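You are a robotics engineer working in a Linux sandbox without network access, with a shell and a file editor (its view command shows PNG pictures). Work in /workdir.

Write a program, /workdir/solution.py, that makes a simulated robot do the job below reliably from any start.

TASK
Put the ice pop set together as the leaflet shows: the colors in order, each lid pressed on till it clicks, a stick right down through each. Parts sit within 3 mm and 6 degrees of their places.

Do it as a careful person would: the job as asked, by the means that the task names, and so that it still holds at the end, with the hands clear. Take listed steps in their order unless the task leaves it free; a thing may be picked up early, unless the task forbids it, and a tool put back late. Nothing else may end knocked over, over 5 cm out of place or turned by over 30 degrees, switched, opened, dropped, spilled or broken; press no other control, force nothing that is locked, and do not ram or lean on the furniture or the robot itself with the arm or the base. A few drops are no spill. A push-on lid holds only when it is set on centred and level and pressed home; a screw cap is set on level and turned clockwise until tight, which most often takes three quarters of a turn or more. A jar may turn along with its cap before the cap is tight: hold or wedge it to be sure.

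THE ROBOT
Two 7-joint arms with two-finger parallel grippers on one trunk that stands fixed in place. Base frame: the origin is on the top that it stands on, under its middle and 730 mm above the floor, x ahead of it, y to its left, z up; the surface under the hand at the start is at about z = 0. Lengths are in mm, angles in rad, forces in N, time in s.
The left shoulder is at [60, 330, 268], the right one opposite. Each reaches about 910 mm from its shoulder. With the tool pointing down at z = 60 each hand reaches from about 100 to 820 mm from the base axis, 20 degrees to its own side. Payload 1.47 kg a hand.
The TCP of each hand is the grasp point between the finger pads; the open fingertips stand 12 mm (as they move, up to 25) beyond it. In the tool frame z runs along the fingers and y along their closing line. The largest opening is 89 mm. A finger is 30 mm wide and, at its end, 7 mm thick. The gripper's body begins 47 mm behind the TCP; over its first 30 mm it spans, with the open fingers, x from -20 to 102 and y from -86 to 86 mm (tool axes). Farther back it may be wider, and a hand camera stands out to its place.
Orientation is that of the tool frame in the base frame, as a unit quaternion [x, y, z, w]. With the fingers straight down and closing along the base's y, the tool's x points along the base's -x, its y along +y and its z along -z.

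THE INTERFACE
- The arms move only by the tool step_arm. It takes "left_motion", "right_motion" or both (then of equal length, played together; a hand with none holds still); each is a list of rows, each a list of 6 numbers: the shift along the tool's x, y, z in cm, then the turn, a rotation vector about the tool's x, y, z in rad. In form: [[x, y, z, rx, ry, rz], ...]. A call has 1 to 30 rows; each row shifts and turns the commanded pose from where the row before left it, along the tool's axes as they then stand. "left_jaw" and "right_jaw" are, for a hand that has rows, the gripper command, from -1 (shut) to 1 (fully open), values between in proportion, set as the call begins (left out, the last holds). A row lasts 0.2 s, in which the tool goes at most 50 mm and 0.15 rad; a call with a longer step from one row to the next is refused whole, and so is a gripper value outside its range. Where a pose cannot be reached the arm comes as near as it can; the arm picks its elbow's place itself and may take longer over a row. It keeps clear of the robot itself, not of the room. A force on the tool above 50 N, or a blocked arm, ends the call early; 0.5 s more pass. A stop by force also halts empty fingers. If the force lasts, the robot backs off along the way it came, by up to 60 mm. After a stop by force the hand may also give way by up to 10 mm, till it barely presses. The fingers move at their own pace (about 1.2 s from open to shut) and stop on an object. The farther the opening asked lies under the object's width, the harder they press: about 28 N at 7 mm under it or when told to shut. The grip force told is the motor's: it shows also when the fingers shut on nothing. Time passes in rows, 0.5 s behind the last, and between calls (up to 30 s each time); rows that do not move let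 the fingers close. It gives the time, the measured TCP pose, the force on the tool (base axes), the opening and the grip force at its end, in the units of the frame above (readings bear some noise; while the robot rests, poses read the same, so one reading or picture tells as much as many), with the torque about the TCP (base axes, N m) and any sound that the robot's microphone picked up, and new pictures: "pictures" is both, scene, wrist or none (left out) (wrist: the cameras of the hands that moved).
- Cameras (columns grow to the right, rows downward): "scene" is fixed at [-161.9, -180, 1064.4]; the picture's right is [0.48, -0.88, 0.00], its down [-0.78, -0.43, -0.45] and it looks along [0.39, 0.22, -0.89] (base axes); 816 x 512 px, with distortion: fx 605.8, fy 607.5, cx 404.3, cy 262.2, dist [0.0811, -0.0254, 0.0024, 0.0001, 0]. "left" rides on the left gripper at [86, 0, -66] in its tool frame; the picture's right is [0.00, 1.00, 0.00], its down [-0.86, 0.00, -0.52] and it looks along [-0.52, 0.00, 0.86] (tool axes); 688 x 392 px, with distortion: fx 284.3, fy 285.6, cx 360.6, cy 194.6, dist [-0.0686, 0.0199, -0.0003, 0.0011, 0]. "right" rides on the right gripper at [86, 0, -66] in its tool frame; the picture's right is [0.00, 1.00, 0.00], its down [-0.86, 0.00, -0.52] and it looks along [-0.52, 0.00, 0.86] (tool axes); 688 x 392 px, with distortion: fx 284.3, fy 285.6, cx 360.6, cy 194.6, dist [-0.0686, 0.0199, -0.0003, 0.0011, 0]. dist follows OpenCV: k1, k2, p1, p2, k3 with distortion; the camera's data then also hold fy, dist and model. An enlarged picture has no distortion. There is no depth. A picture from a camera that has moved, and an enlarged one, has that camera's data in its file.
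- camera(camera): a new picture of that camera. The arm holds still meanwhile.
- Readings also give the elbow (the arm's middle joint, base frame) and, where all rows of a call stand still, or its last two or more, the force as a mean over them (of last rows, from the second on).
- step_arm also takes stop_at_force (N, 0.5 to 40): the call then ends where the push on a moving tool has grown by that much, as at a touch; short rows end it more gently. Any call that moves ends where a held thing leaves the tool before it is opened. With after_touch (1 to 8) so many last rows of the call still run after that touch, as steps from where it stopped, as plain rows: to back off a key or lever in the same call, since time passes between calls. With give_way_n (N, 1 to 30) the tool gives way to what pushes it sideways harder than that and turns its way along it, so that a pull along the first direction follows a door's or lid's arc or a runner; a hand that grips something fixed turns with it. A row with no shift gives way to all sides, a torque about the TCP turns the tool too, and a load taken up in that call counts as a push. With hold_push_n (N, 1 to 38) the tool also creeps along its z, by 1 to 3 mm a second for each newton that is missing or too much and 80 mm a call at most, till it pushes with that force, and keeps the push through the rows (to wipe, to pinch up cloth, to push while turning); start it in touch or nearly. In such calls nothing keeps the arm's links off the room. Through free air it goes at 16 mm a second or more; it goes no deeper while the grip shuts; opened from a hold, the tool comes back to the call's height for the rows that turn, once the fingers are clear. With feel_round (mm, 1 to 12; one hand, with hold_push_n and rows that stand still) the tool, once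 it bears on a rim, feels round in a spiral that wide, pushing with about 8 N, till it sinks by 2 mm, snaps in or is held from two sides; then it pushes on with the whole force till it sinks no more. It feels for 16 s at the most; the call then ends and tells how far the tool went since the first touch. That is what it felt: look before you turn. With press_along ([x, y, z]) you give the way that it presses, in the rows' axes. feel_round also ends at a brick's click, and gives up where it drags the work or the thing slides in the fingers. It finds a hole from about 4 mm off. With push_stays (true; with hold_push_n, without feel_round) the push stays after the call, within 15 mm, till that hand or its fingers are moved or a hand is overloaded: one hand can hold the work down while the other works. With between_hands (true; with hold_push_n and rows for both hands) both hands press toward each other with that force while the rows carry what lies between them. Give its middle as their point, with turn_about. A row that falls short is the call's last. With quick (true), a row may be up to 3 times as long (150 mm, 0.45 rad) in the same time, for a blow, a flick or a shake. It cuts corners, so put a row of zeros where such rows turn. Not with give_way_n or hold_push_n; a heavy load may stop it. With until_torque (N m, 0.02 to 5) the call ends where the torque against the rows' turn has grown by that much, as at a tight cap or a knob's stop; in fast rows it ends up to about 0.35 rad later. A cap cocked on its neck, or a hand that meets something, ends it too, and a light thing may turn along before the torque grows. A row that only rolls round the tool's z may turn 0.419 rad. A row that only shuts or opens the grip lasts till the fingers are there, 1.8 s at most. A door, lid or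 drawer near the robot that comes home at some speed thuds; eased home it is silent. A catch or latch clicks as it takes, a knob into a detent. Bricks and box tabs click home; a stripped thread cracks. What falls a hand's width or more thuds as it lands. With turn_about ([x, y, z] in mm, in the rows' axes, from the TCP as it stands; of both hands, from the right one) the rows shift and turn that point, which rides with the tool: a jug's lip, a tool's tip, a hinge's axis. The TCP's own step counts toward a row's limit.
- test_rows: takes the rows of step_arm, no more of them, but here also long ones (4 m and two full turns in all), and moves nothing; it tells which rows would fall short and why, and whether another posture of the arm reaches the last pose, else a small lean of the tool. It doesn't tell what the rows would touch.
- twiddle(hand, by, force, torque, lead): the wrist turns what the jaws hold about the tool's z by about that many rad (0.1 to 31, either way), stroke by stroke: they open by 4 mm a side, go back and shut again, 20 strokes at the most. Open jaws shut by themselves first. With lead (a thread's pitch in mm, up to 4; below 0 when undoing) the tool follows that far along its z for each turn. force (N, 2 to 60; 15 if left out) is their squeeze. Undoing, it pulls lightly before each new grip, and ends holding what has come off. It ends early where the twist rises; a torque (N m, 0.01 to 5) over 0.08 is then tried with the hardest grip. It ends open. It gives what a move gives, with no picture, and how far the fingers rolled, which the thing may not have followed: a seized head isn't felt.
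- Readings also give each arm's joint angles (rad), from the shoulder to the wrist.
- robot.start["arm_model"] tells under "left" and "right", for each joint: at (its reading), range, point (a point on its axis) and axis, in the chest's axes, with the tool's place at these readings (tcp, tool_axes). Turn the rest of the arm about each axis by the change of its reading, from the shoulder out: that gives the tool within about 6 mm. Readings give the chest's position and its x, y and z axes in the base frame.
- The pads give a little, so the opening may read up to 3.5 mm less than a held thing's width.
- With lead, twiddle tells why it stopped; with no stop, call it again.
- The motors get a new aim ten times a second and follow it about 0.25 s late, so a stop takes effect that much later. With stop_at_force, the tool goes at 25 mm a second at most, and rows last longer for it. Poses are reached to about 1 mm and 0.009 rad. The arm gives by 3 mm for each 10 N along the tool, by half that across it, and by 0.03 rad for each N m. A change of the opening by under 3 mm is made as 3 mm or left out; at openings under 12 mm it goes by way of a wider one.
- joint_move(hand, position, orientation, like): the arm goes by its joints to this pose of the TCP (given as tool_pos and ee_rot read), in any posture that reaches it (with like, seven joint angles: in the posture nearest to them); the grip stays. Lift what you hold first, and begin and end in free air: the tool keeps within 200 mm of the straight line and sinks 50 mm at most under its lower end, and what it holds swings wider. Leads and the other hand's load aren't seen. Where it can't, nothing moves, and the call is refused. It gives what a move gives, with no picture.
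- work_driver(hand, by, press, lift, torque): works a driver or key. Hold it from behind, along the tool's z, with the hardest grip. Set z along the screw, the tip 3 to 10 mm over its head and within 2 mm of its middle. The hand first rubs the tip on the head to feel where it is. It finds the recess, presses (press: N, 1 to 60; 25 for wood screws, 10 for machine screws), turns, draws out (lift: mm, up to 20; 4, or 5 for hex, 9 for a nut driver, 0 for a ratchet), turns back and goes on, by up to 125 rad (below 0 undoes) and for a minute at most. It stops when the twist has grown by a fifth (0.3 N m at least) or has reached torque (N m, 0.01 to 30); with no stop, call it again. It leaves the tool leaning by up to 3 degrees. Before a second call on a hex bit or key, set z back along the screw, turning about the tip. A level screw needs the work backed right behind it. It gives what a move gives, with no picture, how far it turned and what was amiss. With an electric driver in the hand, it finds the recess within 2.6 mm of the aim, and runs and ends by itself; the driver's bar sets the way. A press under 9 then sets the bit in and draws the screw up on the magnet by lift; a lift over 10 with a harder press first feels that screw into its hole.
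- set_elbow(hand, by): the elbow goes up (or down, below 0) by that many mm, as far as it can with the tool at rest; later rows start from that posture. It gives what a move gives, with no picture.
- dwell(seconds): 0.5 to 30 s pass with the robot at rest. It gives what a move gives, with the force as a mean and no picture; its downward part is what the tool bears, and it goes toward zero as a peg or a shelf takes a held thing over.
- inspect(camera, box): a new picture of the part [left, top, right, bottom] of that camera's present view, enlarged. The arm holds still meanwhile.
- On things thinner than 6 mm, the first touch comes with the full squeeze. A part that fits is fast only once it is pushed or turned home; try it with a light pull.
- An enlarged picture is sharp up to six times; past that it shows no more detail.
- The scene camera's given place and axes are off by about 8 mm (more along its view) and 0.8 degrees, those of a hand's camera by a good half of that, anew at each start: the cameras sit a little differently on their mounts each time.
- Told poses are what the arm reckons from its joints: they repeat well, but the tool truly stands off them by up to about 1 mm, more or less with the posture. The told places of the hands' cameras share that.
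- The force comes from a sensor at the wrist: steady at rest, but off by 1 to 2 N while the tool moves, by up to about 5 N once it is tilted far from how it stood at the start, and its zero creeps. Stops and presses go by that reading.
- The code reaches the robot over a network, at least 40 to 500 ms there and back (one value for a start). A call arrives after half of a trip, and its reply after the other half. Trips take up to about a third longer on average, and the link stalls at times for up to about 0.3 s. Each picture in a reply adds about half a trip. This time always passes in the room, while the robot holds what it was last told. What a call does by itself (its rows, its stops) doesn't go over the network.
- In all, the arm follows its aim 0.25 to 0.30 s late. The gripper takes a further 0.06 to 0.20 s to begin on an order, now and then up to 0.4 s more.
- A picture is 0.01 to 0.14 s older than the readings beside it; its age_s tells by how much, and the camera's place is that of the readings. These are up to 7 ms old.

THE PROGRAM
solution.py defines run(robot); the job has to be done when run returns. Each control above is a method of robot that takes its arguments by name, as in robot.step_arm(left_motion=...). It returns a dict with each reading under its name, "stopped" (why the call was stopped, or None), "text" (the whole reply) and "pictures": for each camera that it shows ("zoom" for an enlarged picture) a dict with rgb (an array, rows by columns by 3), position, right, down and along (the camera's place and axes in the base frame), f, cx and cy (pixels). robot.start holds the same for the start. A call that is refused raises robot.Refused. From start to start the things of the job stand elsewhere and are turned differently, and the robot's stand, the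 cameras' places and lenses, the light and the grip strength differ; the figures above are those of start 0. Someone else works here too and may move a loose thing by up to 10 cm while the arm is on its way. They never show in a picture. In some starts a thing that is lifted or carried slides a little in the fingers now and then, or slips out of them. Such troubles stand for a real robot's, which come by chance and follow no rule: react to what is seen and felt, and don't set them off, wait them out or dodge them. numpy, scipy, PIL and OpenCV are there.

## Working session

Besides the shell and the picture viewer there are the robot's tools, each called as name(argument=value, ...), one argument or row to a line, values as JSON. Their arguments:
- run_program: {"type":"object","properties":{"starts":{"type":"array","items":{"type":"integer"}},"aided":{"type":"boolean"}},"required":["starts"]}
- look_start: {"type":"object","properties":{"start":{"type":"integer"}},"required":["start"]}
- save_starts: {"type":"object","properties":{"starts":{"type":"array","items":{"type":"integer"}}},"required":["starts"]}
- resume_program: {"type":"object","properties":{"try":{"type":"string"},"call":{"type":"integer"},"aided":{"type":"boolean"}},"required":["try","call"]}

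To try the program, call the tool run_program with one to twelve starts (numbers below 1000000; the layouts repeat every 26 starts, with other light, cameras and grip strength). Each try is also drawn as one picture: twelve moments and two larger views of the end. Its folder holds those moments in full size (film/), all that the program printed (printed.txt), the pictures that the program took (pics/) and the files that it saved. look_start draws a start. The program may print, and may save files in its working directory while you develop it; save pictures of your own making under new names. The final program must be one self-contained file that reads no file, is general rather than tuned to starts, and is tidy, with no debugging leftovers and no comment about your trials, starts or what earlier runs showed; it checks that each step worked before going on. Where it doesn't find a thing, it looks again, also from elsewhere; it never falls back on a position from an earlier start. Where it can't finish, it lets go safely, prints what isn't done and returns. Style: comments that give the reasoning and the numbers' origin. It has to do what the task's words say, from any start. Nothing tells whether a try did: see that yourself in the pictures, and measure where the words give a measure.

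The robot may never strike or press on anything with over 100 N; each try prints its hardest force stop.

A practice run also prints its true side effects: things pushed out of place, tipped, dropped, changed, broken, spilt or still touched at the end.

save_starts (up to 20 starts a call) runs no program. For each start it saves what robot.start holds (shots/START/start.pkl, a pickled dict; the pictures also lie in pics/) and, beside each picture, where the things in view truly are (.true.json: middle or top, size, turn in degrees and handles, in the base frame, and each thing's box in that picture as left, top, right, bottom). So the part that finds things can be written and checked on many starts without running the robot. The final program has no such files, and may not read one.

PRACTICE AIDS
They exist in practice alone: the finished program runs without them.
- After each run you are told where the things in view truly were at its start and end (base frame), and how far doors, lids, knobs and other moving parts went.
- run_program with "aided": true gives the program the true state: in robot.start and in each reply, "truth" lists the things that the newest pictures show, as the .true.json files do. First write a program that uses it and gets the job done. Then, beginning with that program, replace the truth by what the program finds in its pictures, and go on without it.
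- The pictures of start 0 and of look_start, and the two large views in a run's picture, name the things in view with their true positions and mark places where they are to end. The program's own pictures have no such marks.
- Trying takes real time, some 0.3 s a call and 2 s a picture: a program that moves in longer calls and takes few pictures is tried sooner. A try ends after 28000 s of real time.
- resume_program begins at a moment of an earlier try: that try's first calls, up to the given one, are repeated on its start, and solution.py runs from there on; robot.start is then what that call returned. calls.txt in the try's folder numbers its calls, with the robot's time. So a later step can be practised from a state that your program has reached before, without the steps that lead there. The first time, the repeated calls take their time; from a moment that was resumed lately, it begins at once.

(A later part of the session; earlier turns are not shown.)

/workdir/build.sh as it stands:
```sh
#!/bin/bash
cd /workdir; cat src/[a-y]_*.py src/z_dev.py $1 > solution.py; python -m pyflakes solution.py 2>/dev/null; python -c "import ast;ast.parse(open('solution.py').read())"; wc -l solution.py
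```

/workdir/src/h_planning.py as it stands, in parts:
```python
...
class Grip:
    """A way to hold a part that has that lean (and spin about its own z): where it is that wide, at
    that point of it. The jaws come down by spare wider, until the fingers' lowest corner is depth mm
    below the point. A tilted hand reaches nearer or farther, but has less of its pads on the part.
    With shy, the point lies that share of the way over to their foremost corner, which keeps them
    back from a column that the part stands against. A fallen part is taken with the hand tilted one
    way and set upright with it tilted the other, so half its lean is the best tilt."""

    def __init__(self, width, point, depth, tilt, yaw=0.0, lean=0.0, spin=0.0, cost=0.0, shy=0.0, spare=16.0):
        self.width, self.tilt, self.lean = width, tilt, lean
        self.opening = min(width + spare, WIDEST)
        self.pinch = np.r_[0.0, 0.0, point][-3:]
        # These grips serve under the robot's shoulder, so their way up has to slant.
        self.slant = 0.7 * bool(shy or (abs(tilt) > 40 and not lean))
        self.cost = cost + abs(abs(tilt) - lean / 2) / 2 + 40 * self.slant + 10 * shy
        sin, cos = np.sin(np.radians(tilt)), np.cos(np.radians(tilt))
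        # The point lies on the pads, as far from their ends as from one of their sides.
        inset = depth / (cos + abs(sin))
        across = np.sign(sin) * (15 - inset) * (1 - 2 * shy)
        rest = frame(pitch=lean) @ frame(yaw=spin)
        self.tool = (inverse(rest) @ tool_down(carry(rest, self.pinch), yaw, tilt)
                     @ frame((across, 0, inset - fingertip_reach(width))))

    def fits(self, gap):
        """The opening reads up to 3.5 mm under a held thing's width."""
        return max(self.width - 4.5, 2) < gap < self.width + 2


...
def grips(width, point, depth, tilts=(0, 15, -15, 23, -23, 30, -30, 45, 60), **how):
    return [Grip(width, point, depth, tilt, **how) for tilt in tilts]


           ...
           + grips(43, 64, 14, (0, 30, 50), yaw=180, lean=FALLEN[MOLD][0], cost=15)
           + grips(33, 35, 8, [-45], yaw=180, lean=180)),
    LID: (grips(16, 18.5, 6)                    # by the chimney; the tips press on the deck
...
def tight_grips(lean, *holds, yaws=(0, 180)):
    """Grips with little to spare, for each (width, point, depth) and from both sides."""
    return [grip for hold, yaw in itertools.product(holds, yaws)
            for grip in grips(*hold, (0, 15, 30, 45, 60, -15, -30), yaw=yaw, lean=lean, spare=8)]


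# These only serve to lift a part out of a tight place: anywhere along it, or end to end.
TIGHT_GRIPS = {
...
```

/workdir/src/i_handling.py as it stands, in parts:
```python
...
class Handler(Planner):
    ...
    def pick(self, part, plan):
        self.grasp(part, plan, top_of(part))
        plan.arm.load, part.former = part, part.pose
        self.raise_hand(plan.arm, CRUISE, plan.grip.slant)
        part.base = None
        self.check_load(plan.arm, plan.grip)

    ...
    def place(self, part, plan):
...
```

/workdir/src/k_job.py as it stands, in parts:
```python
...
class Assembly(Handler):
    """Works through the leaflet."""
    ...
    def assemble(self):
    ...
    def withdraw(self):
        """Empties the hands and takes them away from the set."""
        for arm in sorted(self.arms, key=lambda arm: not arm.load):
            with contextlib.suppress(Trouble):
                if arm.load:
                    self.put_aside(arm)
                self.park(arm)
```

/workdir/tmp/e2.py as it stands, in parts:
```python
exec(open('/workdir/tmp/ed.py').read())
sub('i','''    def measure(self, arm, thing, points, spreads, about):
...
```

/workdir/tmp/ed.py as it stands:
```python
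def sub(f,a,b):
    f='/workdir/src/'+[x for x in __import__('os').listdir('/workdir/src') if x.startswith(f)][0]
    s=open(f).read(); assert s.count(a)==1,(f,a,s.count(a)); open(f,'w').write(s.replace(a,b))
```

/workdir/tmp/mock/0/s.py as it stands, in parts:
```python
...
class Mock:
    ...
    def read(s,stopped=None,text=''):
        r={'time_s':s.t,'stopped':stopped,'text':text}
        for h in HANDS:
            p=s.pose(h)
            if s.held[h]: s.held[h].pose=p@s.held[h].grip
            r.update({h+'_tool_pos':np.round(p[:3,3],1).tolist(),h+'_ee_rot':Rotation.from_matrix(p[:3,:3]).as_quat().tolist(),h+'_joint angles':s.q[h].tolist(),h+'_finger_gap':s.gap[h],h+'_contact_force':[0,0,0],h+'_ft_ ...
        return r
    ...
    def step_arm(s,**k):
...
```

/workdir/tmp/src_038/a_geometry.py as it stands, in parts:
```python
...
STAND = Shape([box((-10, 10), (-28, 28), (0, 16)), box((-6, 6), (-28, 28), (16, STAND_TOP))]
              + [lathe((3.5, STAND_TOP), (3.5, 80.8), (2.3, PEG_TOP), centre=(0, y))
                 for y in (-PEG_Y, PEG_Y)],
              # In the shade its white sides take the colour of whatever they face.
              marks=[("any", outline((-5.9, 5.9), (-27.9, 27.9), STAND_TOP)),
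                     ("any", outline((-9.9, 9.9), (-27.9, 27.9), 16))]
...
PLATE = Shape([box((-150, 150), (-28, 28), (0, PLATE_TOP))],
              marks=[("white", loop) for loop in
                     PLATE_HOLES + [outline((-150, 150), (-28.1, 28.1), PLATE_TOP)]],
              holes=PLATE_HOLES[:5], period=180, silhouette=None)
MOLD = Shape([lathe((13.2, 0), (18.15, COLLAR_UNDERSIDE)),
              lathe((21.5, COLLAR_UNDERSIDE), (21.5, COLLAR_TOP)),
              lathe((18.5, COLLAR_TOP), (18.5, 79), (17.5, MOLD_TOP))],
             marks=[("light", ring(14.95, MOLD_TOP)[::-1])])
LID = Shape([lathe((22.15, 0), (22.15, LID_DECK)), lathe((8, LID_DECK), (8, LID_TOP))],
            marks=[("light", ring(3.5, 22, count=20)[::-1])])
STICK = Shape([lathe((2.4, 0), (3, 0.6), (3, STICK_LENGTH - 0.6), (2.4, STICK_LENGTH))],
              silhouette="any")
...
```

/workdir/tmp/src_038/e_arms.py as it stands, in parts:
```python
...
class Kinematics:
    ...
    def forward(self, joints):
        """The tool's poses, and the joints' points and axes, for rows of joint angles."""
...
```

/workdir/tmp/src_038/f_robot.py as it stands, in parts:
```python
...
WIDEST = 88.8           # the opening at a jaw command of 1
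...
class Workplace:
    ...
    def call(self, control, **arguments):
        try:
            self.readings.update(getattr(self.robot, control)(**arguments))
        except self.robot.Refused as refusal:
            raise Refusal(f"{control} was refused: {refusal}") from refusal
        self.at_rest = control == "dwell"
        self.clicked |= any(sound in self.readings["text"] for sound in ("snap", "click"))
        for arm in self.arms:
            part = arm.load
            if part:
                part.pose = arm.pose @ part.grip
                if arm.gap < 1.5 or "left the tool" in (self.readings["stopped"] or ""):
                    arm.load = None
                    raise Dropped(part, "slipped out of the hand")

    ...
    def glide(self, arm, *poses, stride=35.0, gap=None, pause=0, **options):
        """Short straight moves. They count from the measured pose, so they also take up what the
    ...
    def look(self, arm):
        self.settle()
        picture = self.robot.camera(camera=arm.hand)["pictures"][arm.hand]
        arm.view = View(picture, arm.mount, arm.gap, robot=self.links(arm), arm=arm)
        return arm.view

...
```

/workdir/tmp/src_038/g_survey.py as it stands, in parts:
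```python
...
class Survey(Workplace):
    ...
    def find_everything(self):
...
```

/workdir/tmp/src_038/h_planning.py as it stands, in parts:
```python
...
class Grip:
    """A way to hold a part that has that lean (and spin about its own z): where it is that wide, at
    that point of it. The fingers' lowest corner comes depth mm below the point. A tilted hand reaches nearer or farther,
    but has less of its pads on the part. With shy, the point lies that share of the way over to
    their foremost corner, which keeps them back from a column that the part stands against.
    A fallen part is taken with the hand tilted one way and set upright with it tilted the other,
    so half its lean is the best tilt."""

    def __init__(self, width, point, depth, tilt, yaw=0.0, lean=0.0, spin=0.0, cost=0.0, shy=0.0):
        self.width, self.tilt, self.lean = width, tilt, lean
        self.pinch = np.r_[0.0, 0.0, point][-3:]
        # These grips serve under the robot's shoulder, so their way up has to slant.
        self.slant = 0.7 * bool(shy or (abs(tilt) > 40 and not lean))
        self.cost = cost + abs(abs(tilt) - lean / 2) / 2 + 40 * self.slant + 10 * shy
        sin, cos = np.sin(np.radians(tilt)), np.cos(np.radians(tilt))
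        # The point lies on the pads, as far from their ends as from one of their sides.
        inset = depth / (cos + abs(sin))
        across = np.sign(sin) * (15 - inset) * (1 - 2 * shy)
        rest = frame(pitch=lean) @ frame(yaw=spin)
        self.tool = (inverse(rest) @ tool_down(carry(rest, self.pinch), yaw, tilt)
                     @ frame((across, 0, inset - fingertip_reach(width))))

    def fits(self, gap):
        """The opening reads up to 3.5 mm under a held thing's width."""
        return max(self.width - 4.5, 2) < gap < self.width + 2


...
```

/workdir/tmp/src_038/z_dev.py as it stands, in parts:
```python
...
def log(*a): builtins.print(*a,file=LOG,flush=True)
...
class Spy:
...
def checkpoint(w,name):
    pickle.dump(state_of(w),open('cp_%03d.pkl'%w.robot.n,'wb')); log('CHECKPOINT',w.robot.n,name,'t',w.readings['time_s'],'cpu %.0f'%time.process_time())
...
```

```bash
cd /workdir && grep -H "slipped out" runs/*/log.txt | sed 's/runs.//; s/.log.txt:TROUBLE the//; s/slipped out of the hand//; s/.log.txt:.*: the//' | awk '{k=$1; $1=""; a[k]=a[k] "," $0} END{for(k in a) print k, a[k]}' | sort; python - <<'EOF'
exec(open('tmp/ed.py').read())
sub('h',"""cost=0.0, shy=0.0, spare=16.0):
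        self.width, self.tilt, self.lean = width, tilt, lean
        self.opening = min(width + spare, WIDEST)""","""cost=0.0, shy=0.0, tight=False):
        self.width, self.tilt, self.lean = width, tilt, lean
        self.opening = min(width + (8 if tight else 16), WIDEST)""")
sub('h','''that point of it. The jaws come down by spare wider, until the fingers' lowest corner is depth mm
    below the point. A tilted hand reaches nearer or farther, but has less of its pads on the part.
    With shy, the point lies that share of the way over to their foremost corner, which keeps them
    back from a column that the part stands against. A fallen part is taken with the hand tilted one
    way and set upright with it tilted the other, so half its lean is the best tilt."""''','''that point of it. The fingers' lowest corner comes depth mm below the point. A tilted hand reaches
    nearer or farther, but has less of its pads on the part. With shy, the point lies that share of
    the way over to their foremost corner, which keeps them back from a column that the part stands
    against. A fallen part is taken with the hand tilted one way and set upright with it tilted the
    other, so half its lean is the best tilt. A tight grip only lifts it out of a tight place."""''')
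sub('h',"abs(abs(tilt) - lean / 2) / 2","abs(abs(tilt) - (0 if tight else lean / 2)) / 2")
sub('h',"lean=lean, spare=8)]","lean=lean, tight=True)]")
sub('h','''    """Grips with little to spare, for each (width, point, depth) and from both sides."""''','''    """Tight grips for each (width, point, depth), from both sides."""''')
sub('h',"# These only serve to lift a part out of a tight place: anywhere along it, or end to end.","# Anywhere along the part, or from end to end.")
sub('h',"grips(33, 35, 8, [-45], yaw=180, lean=180))","grips(30, 20, 9, (-35, -42), yaw=180, lean=180, shy=1))")
EOF
export OMP_NUM_THREADS=1 OPENBLAS_NUM_THREADS=1; python tmp/mc.py mold '[2, 6,  18, 23]' v > tmp/o1.txt 2>&1 & python tmp/mc.py mold '[37, 39, 46]' v > tmp/o2.txt 2>&1; wait; cat tmp/o1.txt tmp/o2.txt
```

```text
027_start4 , stick
027_start4/log.txt:TROUBLE , in place the stick
028_start4 , stick, stick
030_start13 , red mold, yellow lid
033_start17 , rack plate
034_start17 , purple mold
035_start17 , stand
036_start12 , purple lid
037_start0 , rack plate, green lid
037_start17 , rack plate, orange lid
039_start32 , stand
mold 2 lay 20 OK [85. 50.] lean 180 yaw 68 near [('robot', 10), ('green mold', 36)] col 281 oM>-35~ oM<37~ oM< 4s
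mold 6 lay 11 OK [-52.  67.] lean 180 yaw -115 near [('robot', 13), ('robot', 48)] col 286 yM<-42~ yM<37~ yM> 3s
mold 18 lay 23 OK [180.  87.] lean 180 yaw -141 near [('yellow mold', 36), ('tray', 70)] col 271 oM>-42~ oM<37~ oM< 3s
mold 23 lay 0 OK [282. 341.] lean 180 yaw 126 near [('tray', 132), ('robot', 137)] col 222 gM<-42~ gM<37~ gM> 3s
mold failed 0 of 4 [] time mean 3.2 max 4
mold 37 lay 3 OK [ 106. -138.] lean 180 yaw -7 near [('tray', 73), ('stand', 95)] col 197 gM<-42~ gM>37~ gM<-15 3s
mold 39 lay 25 OK [169. 198.] lean 180 yaw -123 near [('robot', 86), ('tray', 102)] col 172 yM<-42~ yM>37~ yM> 3s
mold 46 lay 12 OK [  7. -87.] lean 180 yaw -133 near [('robot', 16), ('robot', 47)] col 249 pM>-42~ pM<37~ pM< 3s
mold failed 0 of 3 [] time mean 3.0 max 3
```

```bash
cd /workdir && export OMP_NUM_THREADS=1 OPENBLAS_NUM_THREADS=1; (timeout 300 python tmp/mc.py stand 'range(60,160)' > tmp/o1.txt 2>&1; timeout 250 python tmp/mc.py stick 'range(60,220)' >> tmp/o1.txt 2>&1 ) & (timeout 300 python tmp/mc.py mold 'range(60,160)' > tmp/o2.txt 2>&1; timeout 250 python tmp/mc.py lid 'range(60,120)' >> tmp/o2.txt 2>&1); wait; cat tmp/o1.txt tmp/o2.txt | cut -c1-200
```

```text
stand 77 lay 1 FAIL [214. 227.] lean 94 yaw -88 near [('tray', 1), ('stand', 30)] col 186 pM<-15~ gM>-15~ 4s
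stick 61 lay 10 FAIL [ 432. -368.] lean 90 yaw -9 near [('leaflet', 21), ('stick block', 30)] col 374  2s
stick 75 lay 16 FAIL [333. -43.] lean 90 yaw -104 near [('tray', 18), ('stick block', 28)] col 396  2s
stick 78 lay 18 FAIL [ 458. -129.] lean 90 yaw 141 near [('tray', 13), ('orange mold', 50)] col 446  2s
stick 106 lay 13 FAIL [ 378. -297.] lean 90 yaw 91 near [('stick block', 1), ('tray', 110)] col 320  2s
stick 188 lay 10 FAIL [ 458. -370.] lean 90 yaw -11 near [('leaflet', 15), ('stick block', 21)] col 400  2s
stick failed 5 of 160 [61, 75, 78, 106, 188] time mean 0.9 max 5
mold 103 lay 13 FAIL [72. 16.] lean 82 yaw 104 near [('robot', 5), ('tray', 30)] col 314  1s
mold failed 1 of 100 [103] time mean 2.4 max 10
lid failed 0 of 60 [] time mean 3.2 max 13
```

```bash
cd /workdir && cat > tmp/main_drop.py <<'EOF'
def inject(w,chance,salt):
    R=np.random.default_rng(int(abs(w.readings['left_tool_pos'][0])*10)+int(w.arms[0].view.focal[0]*100)+salt); done=set(); pick=w.pick; tj=w.turn_joints; due={}
    def pick2(part,plan):
        pick(part,plan); due.clear()
        if part not in done and R.uniform()<chance[part.shape]: due[part]=R.integers(0,4); done.add(part)
    def tj2(arm,pose,like):
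        if arm.load in due:
            due[arm.load]-=1
            if due[arm.load]<0:
                part=arm.load; due.clear(); mid=arm.joints+R.uniform()*(like-arm.joints); tj(arm,arm.kinematics.forward(mid)[0][0],mid)
                log('TROUBLE INJECT %d %d %d'%tuple(part.middle))
                w.robot.step_arm(**{arm.hand+'_motion':[[0.]*6]*3,arm.hand+'_jaw':min(2*(arm.gap+9)/WIDEST-1,1)})
                w.glide(arm,gap=0,pause=8)
        return tj(arm,pose,like)
    w.pick,w.turn_joints=pick2,tj2
def run(robot):
    import traceback
    w=Assembly(Spy(robot)); w.dev_start={k:v for k,v in robot.start.items() if k!='pictures'}
    keepv=[]; look=w.look
    def look2(arm):
        v=look(arm); keepv.append((w.robot.n,arm.hand,dict((k,x) for k,x in w.readings.items() if k not in('pictures',)))); return v
    w.look=look2
    try:
        try: w.find_everything()
        finally: pickle.dump(dict(keep=keepv,start=w.dev_start,sides=w.sides,things=[(th.name,th.pose) for th in w.things],mounts=[a.mount for a in w.arms]),open('survey.pkl','wb'))
        checkpoint(w,'survey')
        inject(w,{STAND:.4,PLATE:.4,MOLD:.25,LID:.25,STICK:.35},1)
        w.assemble(); w.withdraw()
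    except Exception:
        log(traceback.format_exc()); print(traceback.format_exc()[-150:])
EOF
./build.sh tmp/main_drop.py
```

```text
2436 solution.py
```

run_program(
  starts=[36,37,38,39,40,41],
)

```text
start 36: the program ran to its end; ended at 2172 s after 1441 calls; force stops 0; side effects: pop stick4 on the floor; picture: runs/040_start36/film.png
truly, at the start (base frame, mm): drip tray middle [356.0, -145.0, 9.0], turned -91.0 degrees; end stand middle [467.0, -72.0, 41.0], turned 34.0 degrees; end stand middle [120.0, 97.0, 41.0], turned -126.0 degrees; rack plate middle [112.0, -112.0, 5.0], turned -93.0 degrees; red pop mold middle [463.0, 17.0, 40.0], turned -172.0 degrees; wooden stick middle [417.0, -399.0, 73.0], turned -81.0 degrees; orange pop mold middle [451.0, 98.0, 40.0], turned 75.0 degrees; wooden stick middle [422.0, -434.0, 73.0], turned -81.0 degrees; yellow pop mold middle [201.0, 159.0, 40.0], turned 136.0 degrees; wooden stick middle [428.0, -470.0, 73.0], turned -81.0 degrees; green pop mold middle [492.0, 238.0, 40.0], turned -139.0 degrees; wooden stick middle [433.0, -506.0, 73.0], turned -81.0 degrees; purple pop mold middle [328.0, 185.0, 40.0], turned 156.0 degrees; wooden stick middle [439.0, -541.0, 73.0], turned -81.0 degrees; red mold lid middle [294.0, -384.0, 12.0], turned -92.0 degrees; orange mold lid middle [181.0, -540.0, 12.0], turned -89.0 degrees
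truly, at the end (base frame, mm): drip tray middle [356.0, -145.0, 9.0], turned -91.0 degrees; end stand middle [355.0, -283.0, 45.0], turned 89.0 degrees; end stand middle [358.0, -7.0, 45.0], turned 89.0 degrees; rack plate middle [357.0, -145.0, 77.0], turned -91.0 degrees; red pop mold middle [358.0, -46.0, 60.0], turned 171.0 degrees; wooden stick middle [357.0, -196.0, 92.0], turned -136.0 degrees; orange pop mold middle [359.0, -95.0, 60.0], turned 59.0 degrees; wooden stick middle [358.0, -146.0, 92.0], turned 134.0 degrees; yellow pop mold middle [358.0, -145.0, 60.0], turned 149.0 degrees; wooden stick middle [358.0, -96.0, 92.0], turned -30.0 degrees; green pop mold middle [357.0, -196.0, 60.0], turned 146.0 degrees; purple pop mold middle [357.0, -245.0, 60.0], turned -175.0 degrees; wooden stick middle [358.0, -47.0, 92.0], turned -60.0 degrees; red mold lid middle [358.0, -46.0, 103.0], turned -31.0 degrees; orange mold lid middle [359.0, -95.0, 103.0], turned -21.0 degrees; yellow mold lid middle [358.0, -145.0, 103.0], turned 78.0 degrees
", line 2267, in assemble
    raise Trouble(f"the {part.name} would not go into its place")
<run_path>.Trouble: the stick would not go into its place

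start 37: the program ran to its end; ended at 2191 s after 1190 calls; force stops 0; side effects: none; picture: runs/040_start37/film.png
truly, at the start (base frame, mm): drip tray middle [238.0, -47.0, 9.0], turned 99.0 degrees; end stand middle [407.0, 264.0, 41.0], turned -60.0 degrees; end stand middle [72.0, 244.0, 41.0], turned 60.0 degrees; rack plate middle [453.0, 35.0, 5.0], turned 90.0 degrees; red pop mold middle [248.0, 224.0, 40.0], turned -77.0 degrees; wooden stick middle [423.0, -306.0, 73.0], turned -97.0 degrees; orange pop mold middle [310.0, 325.0, 40.0], turned -53.0 degrees; wooden stick middle [419.0, -342.0, 73.0], turned -97.0 degrees; yellow pop mold middle [86.0, 92.0, 40.0], turned 169.0 degrees; wooden stick middle [414.0, -377.0, 73.0], turned -97.0 degrees; green pop mold middle [178.0, 354.0, 40.0], turned 112.0 degrees; wooden stick middle [410.0, -413.0, 73.0], turned -97.0 degrees; purple pop mold middle [333.0, 189.0, 40.0], turned 17.0 degrees; wooden stick middle [405.0, -449.0, 73.0], turned -97.0 degrees; red mold lid middle [427.0, -243.0, 12.0], turned -89.0 degrees; orange mold lid middle [329.0, -503.0, 12.0], turned -2.0 degrees
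truly, at the end (base frame, mm): drip tray middle [238.0, -47.0, 9.0], turned 99.0 degrees; end stand middle [260.0, -183.0, 45.0], turned -81.0 degrees; end stand middle [216.0, 90.0, 45.0], turned -81.0 degrees; rack plate middle [238.0, -47.0, 77.0], turned 99.0 degrees; red pop mold middle [254.0, -146.0, 60.0], turned -51.0 degrees; wooden stick middle [423.0, -306.0, 73.0], turned -97.0 degrees; orange pop mold middle [246.0, -95.0, 60.0], turned 156.0 degrees; wooden stick middle [419.0, -342.0, 73.0], turned -97.0 degrees; yellow pop mold middle [239.0, -48.0, 60.0], turned -40.0 degrees; wooden stick middle [414.0, -377.0, 73.0], turned -97.0 degrees; green pop mold middle [231.0, 2.0, 60.0], turned 46.0 degrees; wooden stick middle [410.0, -413.0, 73.0], turned -97.0 degrees; purple pop mold middle [221.0, 51.0, 60.0], turned -41.0 degrees; wooden stick middle [405.0, -449.0, 73.0], turned -97.0 degrees; red mold lid middle [254.0, -146.0, 103.0], turned -64.0 degrees; orange mold lid middle [246.0, -95.0, 103.0], turned 120.0 degrees
 in make_room
    raise Blocked(f"no hand can take the {parts[0].name} to its place")
<run_path>.Blocked: no hand can take the green lid to its place

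start 38: the program ran to its end; ended at 1041 s after 690 calls; force stops 0; side effects: none; picture: runs/040_start38/film.png
truly, at the start (base frame, mm): drip tray middle [358.0, -146.0, 9.0], turned -49.0 degrees; end stand middle [158.0, 12.0, 41.0], turned 33.0 degrees; end stand middle [522.0, -48.0, 41.0], turned -154.0 degrees; rack plate middle [473.0, -100.0, 5.0], turned -42.0 degrees; red pop mold middle [139.0, -216.0, 40.0], turned -38.0 degrees; wooden stick middle [666.0, -200.0, 73.0], turned -31.0 degrees; orange pop mold middle [280.0, -306.0, 40.0], turned 68.0 degrees; wooden stick middle [697.0, -219.0, 73.0], turned -31.0 degrees; yellow pop mold middle [210.0, 145.0, 40.0], turned -104.0 degrees; wooden stick middle [728.0, -237.0, 73.0], turned -31.0 degrees; green pop mold middle [108.0, 127.0, 40.0], turned -9.0 degrees; wooden stick middle [759.0, -255.0, 73.0], turned -31.0 degrees; purple pop mold middle [22.0, -129.0, 40.0], turned 40.0 degrees; wooden stick middle [790.0, -274.0, 73.0], turned -31.0 degrees; red mold lid middle [521.0, -334.0, 12.0], turned -56.0 degrees; orange mold lid middle [483.0, -589.0, 12.0], turned 127.0 degrees
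truly, at the end (base frame, mm): drip tray middle [358.0, -146.0, 9.0], turned -49.0 degrees; end stand middle [268.0, -42.0, 45.0], turned -49.0 degrees; end stand middle [449.0, -250.0, 45.0], turned -49.0 degrees; rack plate middle [359.0, -146.0, 77.0], turned -49.0 degrees; red pop mold middle [293.0, -71.0, 60.0], turned -94.0 degrees; wooden stick middle [666.0, -200.0, 73.0], turned -31.0 degrees; orange pop mold middle [327.0, -109.0, 60.0], turned -109.0 degrees; wooden stick middle [697.0, -219.0, 73.0], turned -31.0 degrees; yellow pop mold middle [239.0, -117.0, 24.0], turned -11.0 degrees; wooden stick middle [728.0, -237.0, 73.0], turned -31.0 degrees; green pop mold middle [392.0, -185.0, 60.0], turned -46.0 degrees; wooden stick middle [759.0, -255.0, 73.0], turned -31.0 degrees; purple pop mold middle [424.0, -221.0, 60.0], turned 155.0 degrees; wooden stick middle [790.0, -274.0, 73.0], turned -31.0 degrees; red mold lid middle [521.0, -334.0, 12.0], turned -56.0 degrees; orange mold lid middle [483.0, -589.0, 12.0], turned 127.0 degrees
e 2267, in assemble
    raise Trouble(f"the {part.name} would not go into its place")
<run_path>.Trouble: the yellow mold would not go into its place

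start 39: the program ran to its end; ended at 2194 s after 1490 calls; force stops 0; side effects: none; picture: runs/040_start39/film.png
truly, at the start (base frame, mm): drip tray middle [200.0, -12.0, 9.0], turned -67.0 degrees; end stand middle [373.0, 216.0, 41.0], turned 168.0 degrees; end stand middle [289.0, 358.0, 41.0], turned -101.0 degrees; rack plate middle [393.0, -39.0, 5.0], turned -80.0 degrees; red pop mold middle [454.0, 282.0, 40.0], turned 3.0 degrees; wooden stick middle [413.0, -238.0, 73.0], turned -83.0 degrees; orange pop mold middle [25.0, 93.0, 40.0], turned 169.0 degrees; wooden stick middle [417.0, -274.0, 73.0], turned -83.0 degrees; yellow pop mold middle [319.0, 443.0, 40.0], turned 115.0 degrees; wooden stick middle [421.0, -310.0, 73.0], turned -83.0 degrees; green pop mold middle [155.0, 398.0, 40.0], turned 141.0 degrees; wooden stick middle [425.0, -345.0, 73.0], turned -83.0 degrees; purple pop mold middle [246.0, 197.0, 40.0], turned 74.0 degrees; wooden stick middle [429.0, -381.0, 73.0], turned -83.0 degrees; red mold lid middle [328.0, -257.0, 12.0], turned -120.0 degrees; green mold lid middle [131.0, -241.0, 12.0], turned 145.0 degrees
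truly, at the end (base frame, mm): drip tray middle [200.0, -12.0, 9.0], turned -67.0 degrees; end stand middle [255.0, -138.0, 45.0], turned -67.0 degrees; end stand middle [145.0, 115.0, 45.0], turned -67.0 degrees; rack plate middle [199.0, -11.0, 77.0], turned -67.0 degrees; red pop mold middle [161.0, 81.0, 60.0], turned -128.0 degrees; wooden stick middle [238.0, -104.0, 92.0], turned -54.0 degrees; wooden stick middle [220.0, -57.0, 91.0], turned -53.0 degrees; wooden stick middle [198.0, -11.0, 92.0], turned -66.0 degrees; green pop mold middle [219.0, -58.0, 60.0], turned 27.0 degrees; wooden stick middle [180.0, 35.0, 92.0], turned -6.0 degrees; purple pop mold middle [239.0, -103.0, 60.0], turned -68.0 degrees; wooden stick middle [161.0, 81.0, 92.0], turned 151.0 degrees; red mold lid middle [161.0, 81.0, 103.0], turned -53.0 degrees; orange mold lid middle [180.0, 35.0, 103.0], turned -23.0 degrees; yellow mold lid middle [199.0, -11.0, 103.0], turned -177.0 degrees; green mold lid middle [219.0, -58.0, 103.0], turned 105.0 degrees

start 40: the program ran to its end; ended at 1754 s after 1035 calls; force stops 0; side effects: none; picture: runs/040_start40/film.png
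truly, at the start (base frame, mm): drip tray middle [303.0, 174.0, 9.0], turned 97.0 degrees; end stand middle [316.0, 400.0, 41.0], turned -141.0 degrees; end stand middle [97.0, 444.0, 41.0], turned 177.0 degrees; rack plate middle [445.0, 130.0, 5.0], turned -96.0 degrees; red pop mold middle [240.0, 544.0, 40.0], turned 123.0 degrees; wooden stick middle [449.0, -71.0, 73.0], turned -99.0 degrees; orange pop mold middle [97.0, 563.0, 40.0], turned 152.0 degrees; wooden stick middle [443.0, -106.0, 73.0], turned -99.0 degrees; yellow pop mold middle [511.0, 418.0, 40.0], turned 121.0 degrees; wooden stick middle [437.0, -142.0, 73.0], turned -99.0 degrees; green pop mold middle [395.0, 586.0, 40.0], turned -123.0 degrees; wooden stick middle [432.0, -177.0, 73.0], turned -99.0 degrees; purple pop mold middle [433.0, 508.0, 40.0], turned -136.0 degrees; wooden stick middle [426.0, -213.0, 73.0], turned -99.0 degrees; red mold lid middle [342.0, -118.0, 12.0], turned -93.0 degrees; yellow mold lid middle [219.0, -214.0, 12.0], turned 119.0 degrees
truly, at the end (base frame, mm): drip tray middle [304.0, 173.0, 9.0], turned 96.0 degrees; end stand middle [319.0, 36.0, 45.0], turned 96.0 degrees; end stand middle [289.0, 310.0, 45.0], turned 96.0 degrees; rack plate middle [304.0, 172.0, 77.0], turned -84.0 degrees; red pop mold middle [314.0, 73.0, 60.0], turned 23.0 degrees; wooden stick middle [292.0, 273.0, 92.0], turned -69.0 degrees; orange pop mold middle [309.0, 122.0, 60.0], turned 21.0 degrees; wooden stick middle [299.0, 222.0, 92.0], turned -99.0 degrees; yellow pop mold middle [303.0, 173.0, 60.0], turned 34.0 degrees; wooden stick middle [303.0, 172.0, 92.0], turned -99.0 degrees; green pop mold middle [299.0, 222.0, 60.0], turned 169.0 degrees; wooden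 stick middle [308.0, 121.0, 92.0], turned -98.0 degrees; purple pop mold middle [292.0, 273.0, 60.0], turned 170.0 degrees; wooden stick middle [314.0, 72.0, 92.0], turned -97.0 degrees; red mold lid middle [314.0, 73.0, 103.0], turned -61.0 degrees; orange mold lid middle [309.0, 122.0, 103.0], turned -96.0 degrees

start 41: the program ran to its end; ended at 1811 s after 1137 calls; force stops 0; side effects: none; picture: runs/040_start41/film.png
truly, at the start (base frame, mm): drip tray middle [293.0, 56.0, 9.0], turned -84.0 degrees; end stand middle [165.0, 3.0, 41.0], turned -164.0 degrees; end stand middle [500.0, 355.0, 41.0], turned 26.0 degrees; rack plate middle [434.0, 108.0, 5.0], turned 86.0 degrees; red pop mold middle [161.0, 226.0, 40.0], turned -175.0 degrees; wooden stick middle [466.0, -106.0, 73.0], turned -106.0 degrees; orange pop mold middle [91.0, 456.0, 40.0], turned -168.0 degrees; wooden stick middle [456.0, -141.0, 73.0], turned -106.0 degrees; yellow pop mold middle [369.0, 339.0, 40.0], turned 84.0 degrees; wooden stick middle [446.0, -175.0, 73.0], turned -106.0 degrees; green pop mold middle [296.0, 271.0, 40.0], turned 89.0 degrees; wooden stick middle [436.0, -210.0, 73.0], turned -106.0 degrees; purple pop mold middle [385.0, 469.0, 40.0], turned 156.0 degrees; wooden stick middle [426.0, -244.0, 73.0], turned -106.0 degrees; red mold lid middle [305.0, -221.0, 12.0], turned -68.0 degrees; orange mold lid middle [141.0, -423.0, 12.0], turned 154.0 degrees
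truly, at the end (base frame, mm): drip tray middle [294.0, 56.0, 9.0], turned -84.0 degrees; end stand middle [307.0, -81.0, 45.0], turned -84.0 degrees; end stand middle [281.0, 194.0, 45.0], turned -84.0 degrees; rack plate middle [295.0, 57.0, 77.0], turned 95.0 degrees; red pop mold middle [284.0, 156.0, 60.0], turned -157.0 degrees; wooden stick middle [303.0, -42.0, 92.0], turned -112.0 degrees; orange pop mold middle [289.0, 106.0, 60.0], turned 93.0 degrees; wooden stick middle [299.0, 6.0, 92.0], turned -73.0 degrees; yellow pop mold middle [294.0, 57.0, 60.0], turned 36.0 degrees; wooden stick middle [293.0, 57.0, 92.0], turned -88.0 degrees; green pop mold middle [299.0, 6.0, 60.0], turned 116.0 degrees; wooden stick middle [289.0, 105.0, 92.0], turned -114.0 degrees; purple pop mold middle [304.0, -43.0, 60.0], turned 45.0 degrees; wooden stick middle [284.0, 156.0, 92.0], turned -116.0 degrees; red mold lid middle [284.0, 156.0, 103.0], turned -42.0 degrees; orange mold lid middle [289.0, 106.0, 103.0], turned 164.0 degrees
```

```bash
cd /workdir && ls && ls runs | tail -20 && python tmp/sm.py 040 | grep -v "NUDGE\|SEEN" | cut -c1-220 | head -230
```

```text
build.sh
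lib0.py
pics
probe.py
runs
shots
solution.py
src
start0
tmp
037_start0
037_start12
037_start17
037_start19
037_start22
037_start4
039_start27
039_start28
039_start29
039_start31
039_start32
039_start33
039_start34
039_start35
040_start36
040_start37
040_start38
040_start39
040_start40
040_start41
040_start36:  cal:plate 4 1.00 cal:plate 4 1.00 survey#64 a> [#82 stand DROP] a> a> [#161 INJECT 345 -248 159] [#163 stand DROP] a> [#196 stand missing] a< rP< rM< oM< yM> gM< pM> rL> oL> [#483 INJECT 314 -174 181] [#485
  END #1441 <run_path>.Trouble: the stick would not go into its place
  low: id stand 0.36/0.51; id stand 0.36/0.68; #190 stand 0.28; #190 stand 0.27; #193 stand 0.30; #193 stand 0.30; #539 orange lid 0.52; #539 orange lid 0.45; #539 orange lid 0.40; #716 yellow lid 0.38; #716 yellow lid 0
   t 2171.5 cpu 207
040_start37:  cal:plate 4 0.99 cal:plate 4 0.99 survey#115 a< a>-45~ [#161 INJECT 458 95 185] [#163 stand DROP] a>45~ [#206 stand DROP] a>60~ a> rP< rM> oM< [#389 INJECT 177 -105 157] [#391 orange mold DROP] oM< yM> [#46
  END #1190 <run_path>.Blocked: no hand can take the green lid to its place
  low: id stand 0.38/0.59; #647 red lid 0.48; #843 orange lid 0.47; #843 orange lid 0.46; #847 orange lid 0.26; #847 orange lid 0.27
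   t 2190.0 cpu 213
040_start38:  cal:plate 4 0.99 cal:plate 4 0.99 survey#68 a> a> rP< rM>-30 [#176 INJECT 296 -13 159] [#178 red mold DROP] rM<22~ rM<37~ rM< oM< [#304 INJECT 242 -122 157] [#306 orange mold DROP] oM<30~ oM<37~! oM< yM> [#
  END #690 <run_path>.Trouble: the yellow mold would not go into its place
  low: #394 orange mold 0.34
   t 1041.4 cpu 157
040_start39:  cal:plate 4 1.00 cal:plate 4 1.00 survey#64 a>15 [#83 INJECT 246 240 351] [#85 stand DROP] a<45~ a<60~ a< a< [#217 INJECT 375 143 191] [#219 stand DROP] a>45~ a< rP> [#324 INJECT 206 -88 144] [#326 rack pla
  low: #73 stand 0.44; #1034 green lid 0.53; #1034 green lid 0.48
   t 2164.1 cpu 214
040_start40:  cal:plate 4 0.99 cal:plate 4 0.99 survey#70 a< [#87 INJECT 292 0 144] [#89 stand DROP] a>~ a>45~ a> oM<-15~ a<-30 rP> [#258 rack plate missing] rP> [#313 INJECT 333 243 127] [#315 rack plate DROP] rP> rM< o
  low: id stand 0.43/0.53; id orange mold 0.46/0.39; id stand 0.44/0.37; #508 purple mold 0.54
   t 1725.6 cpu 161
040_start41:  cal:plate 4 0.96 cal:plate 4 0.98 survey#65 a< a< rP> rM<-30 oM<-30 [#197 INJECT 414 95 241] [#199 orange mold DROP] yM< gM> pM< oM<~ oM<37~ oM> rL< [#409 red lid missing] rL> oL>-30~ [#506 INJECT 292 -253 
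   t 1782.8 cpu 154
```

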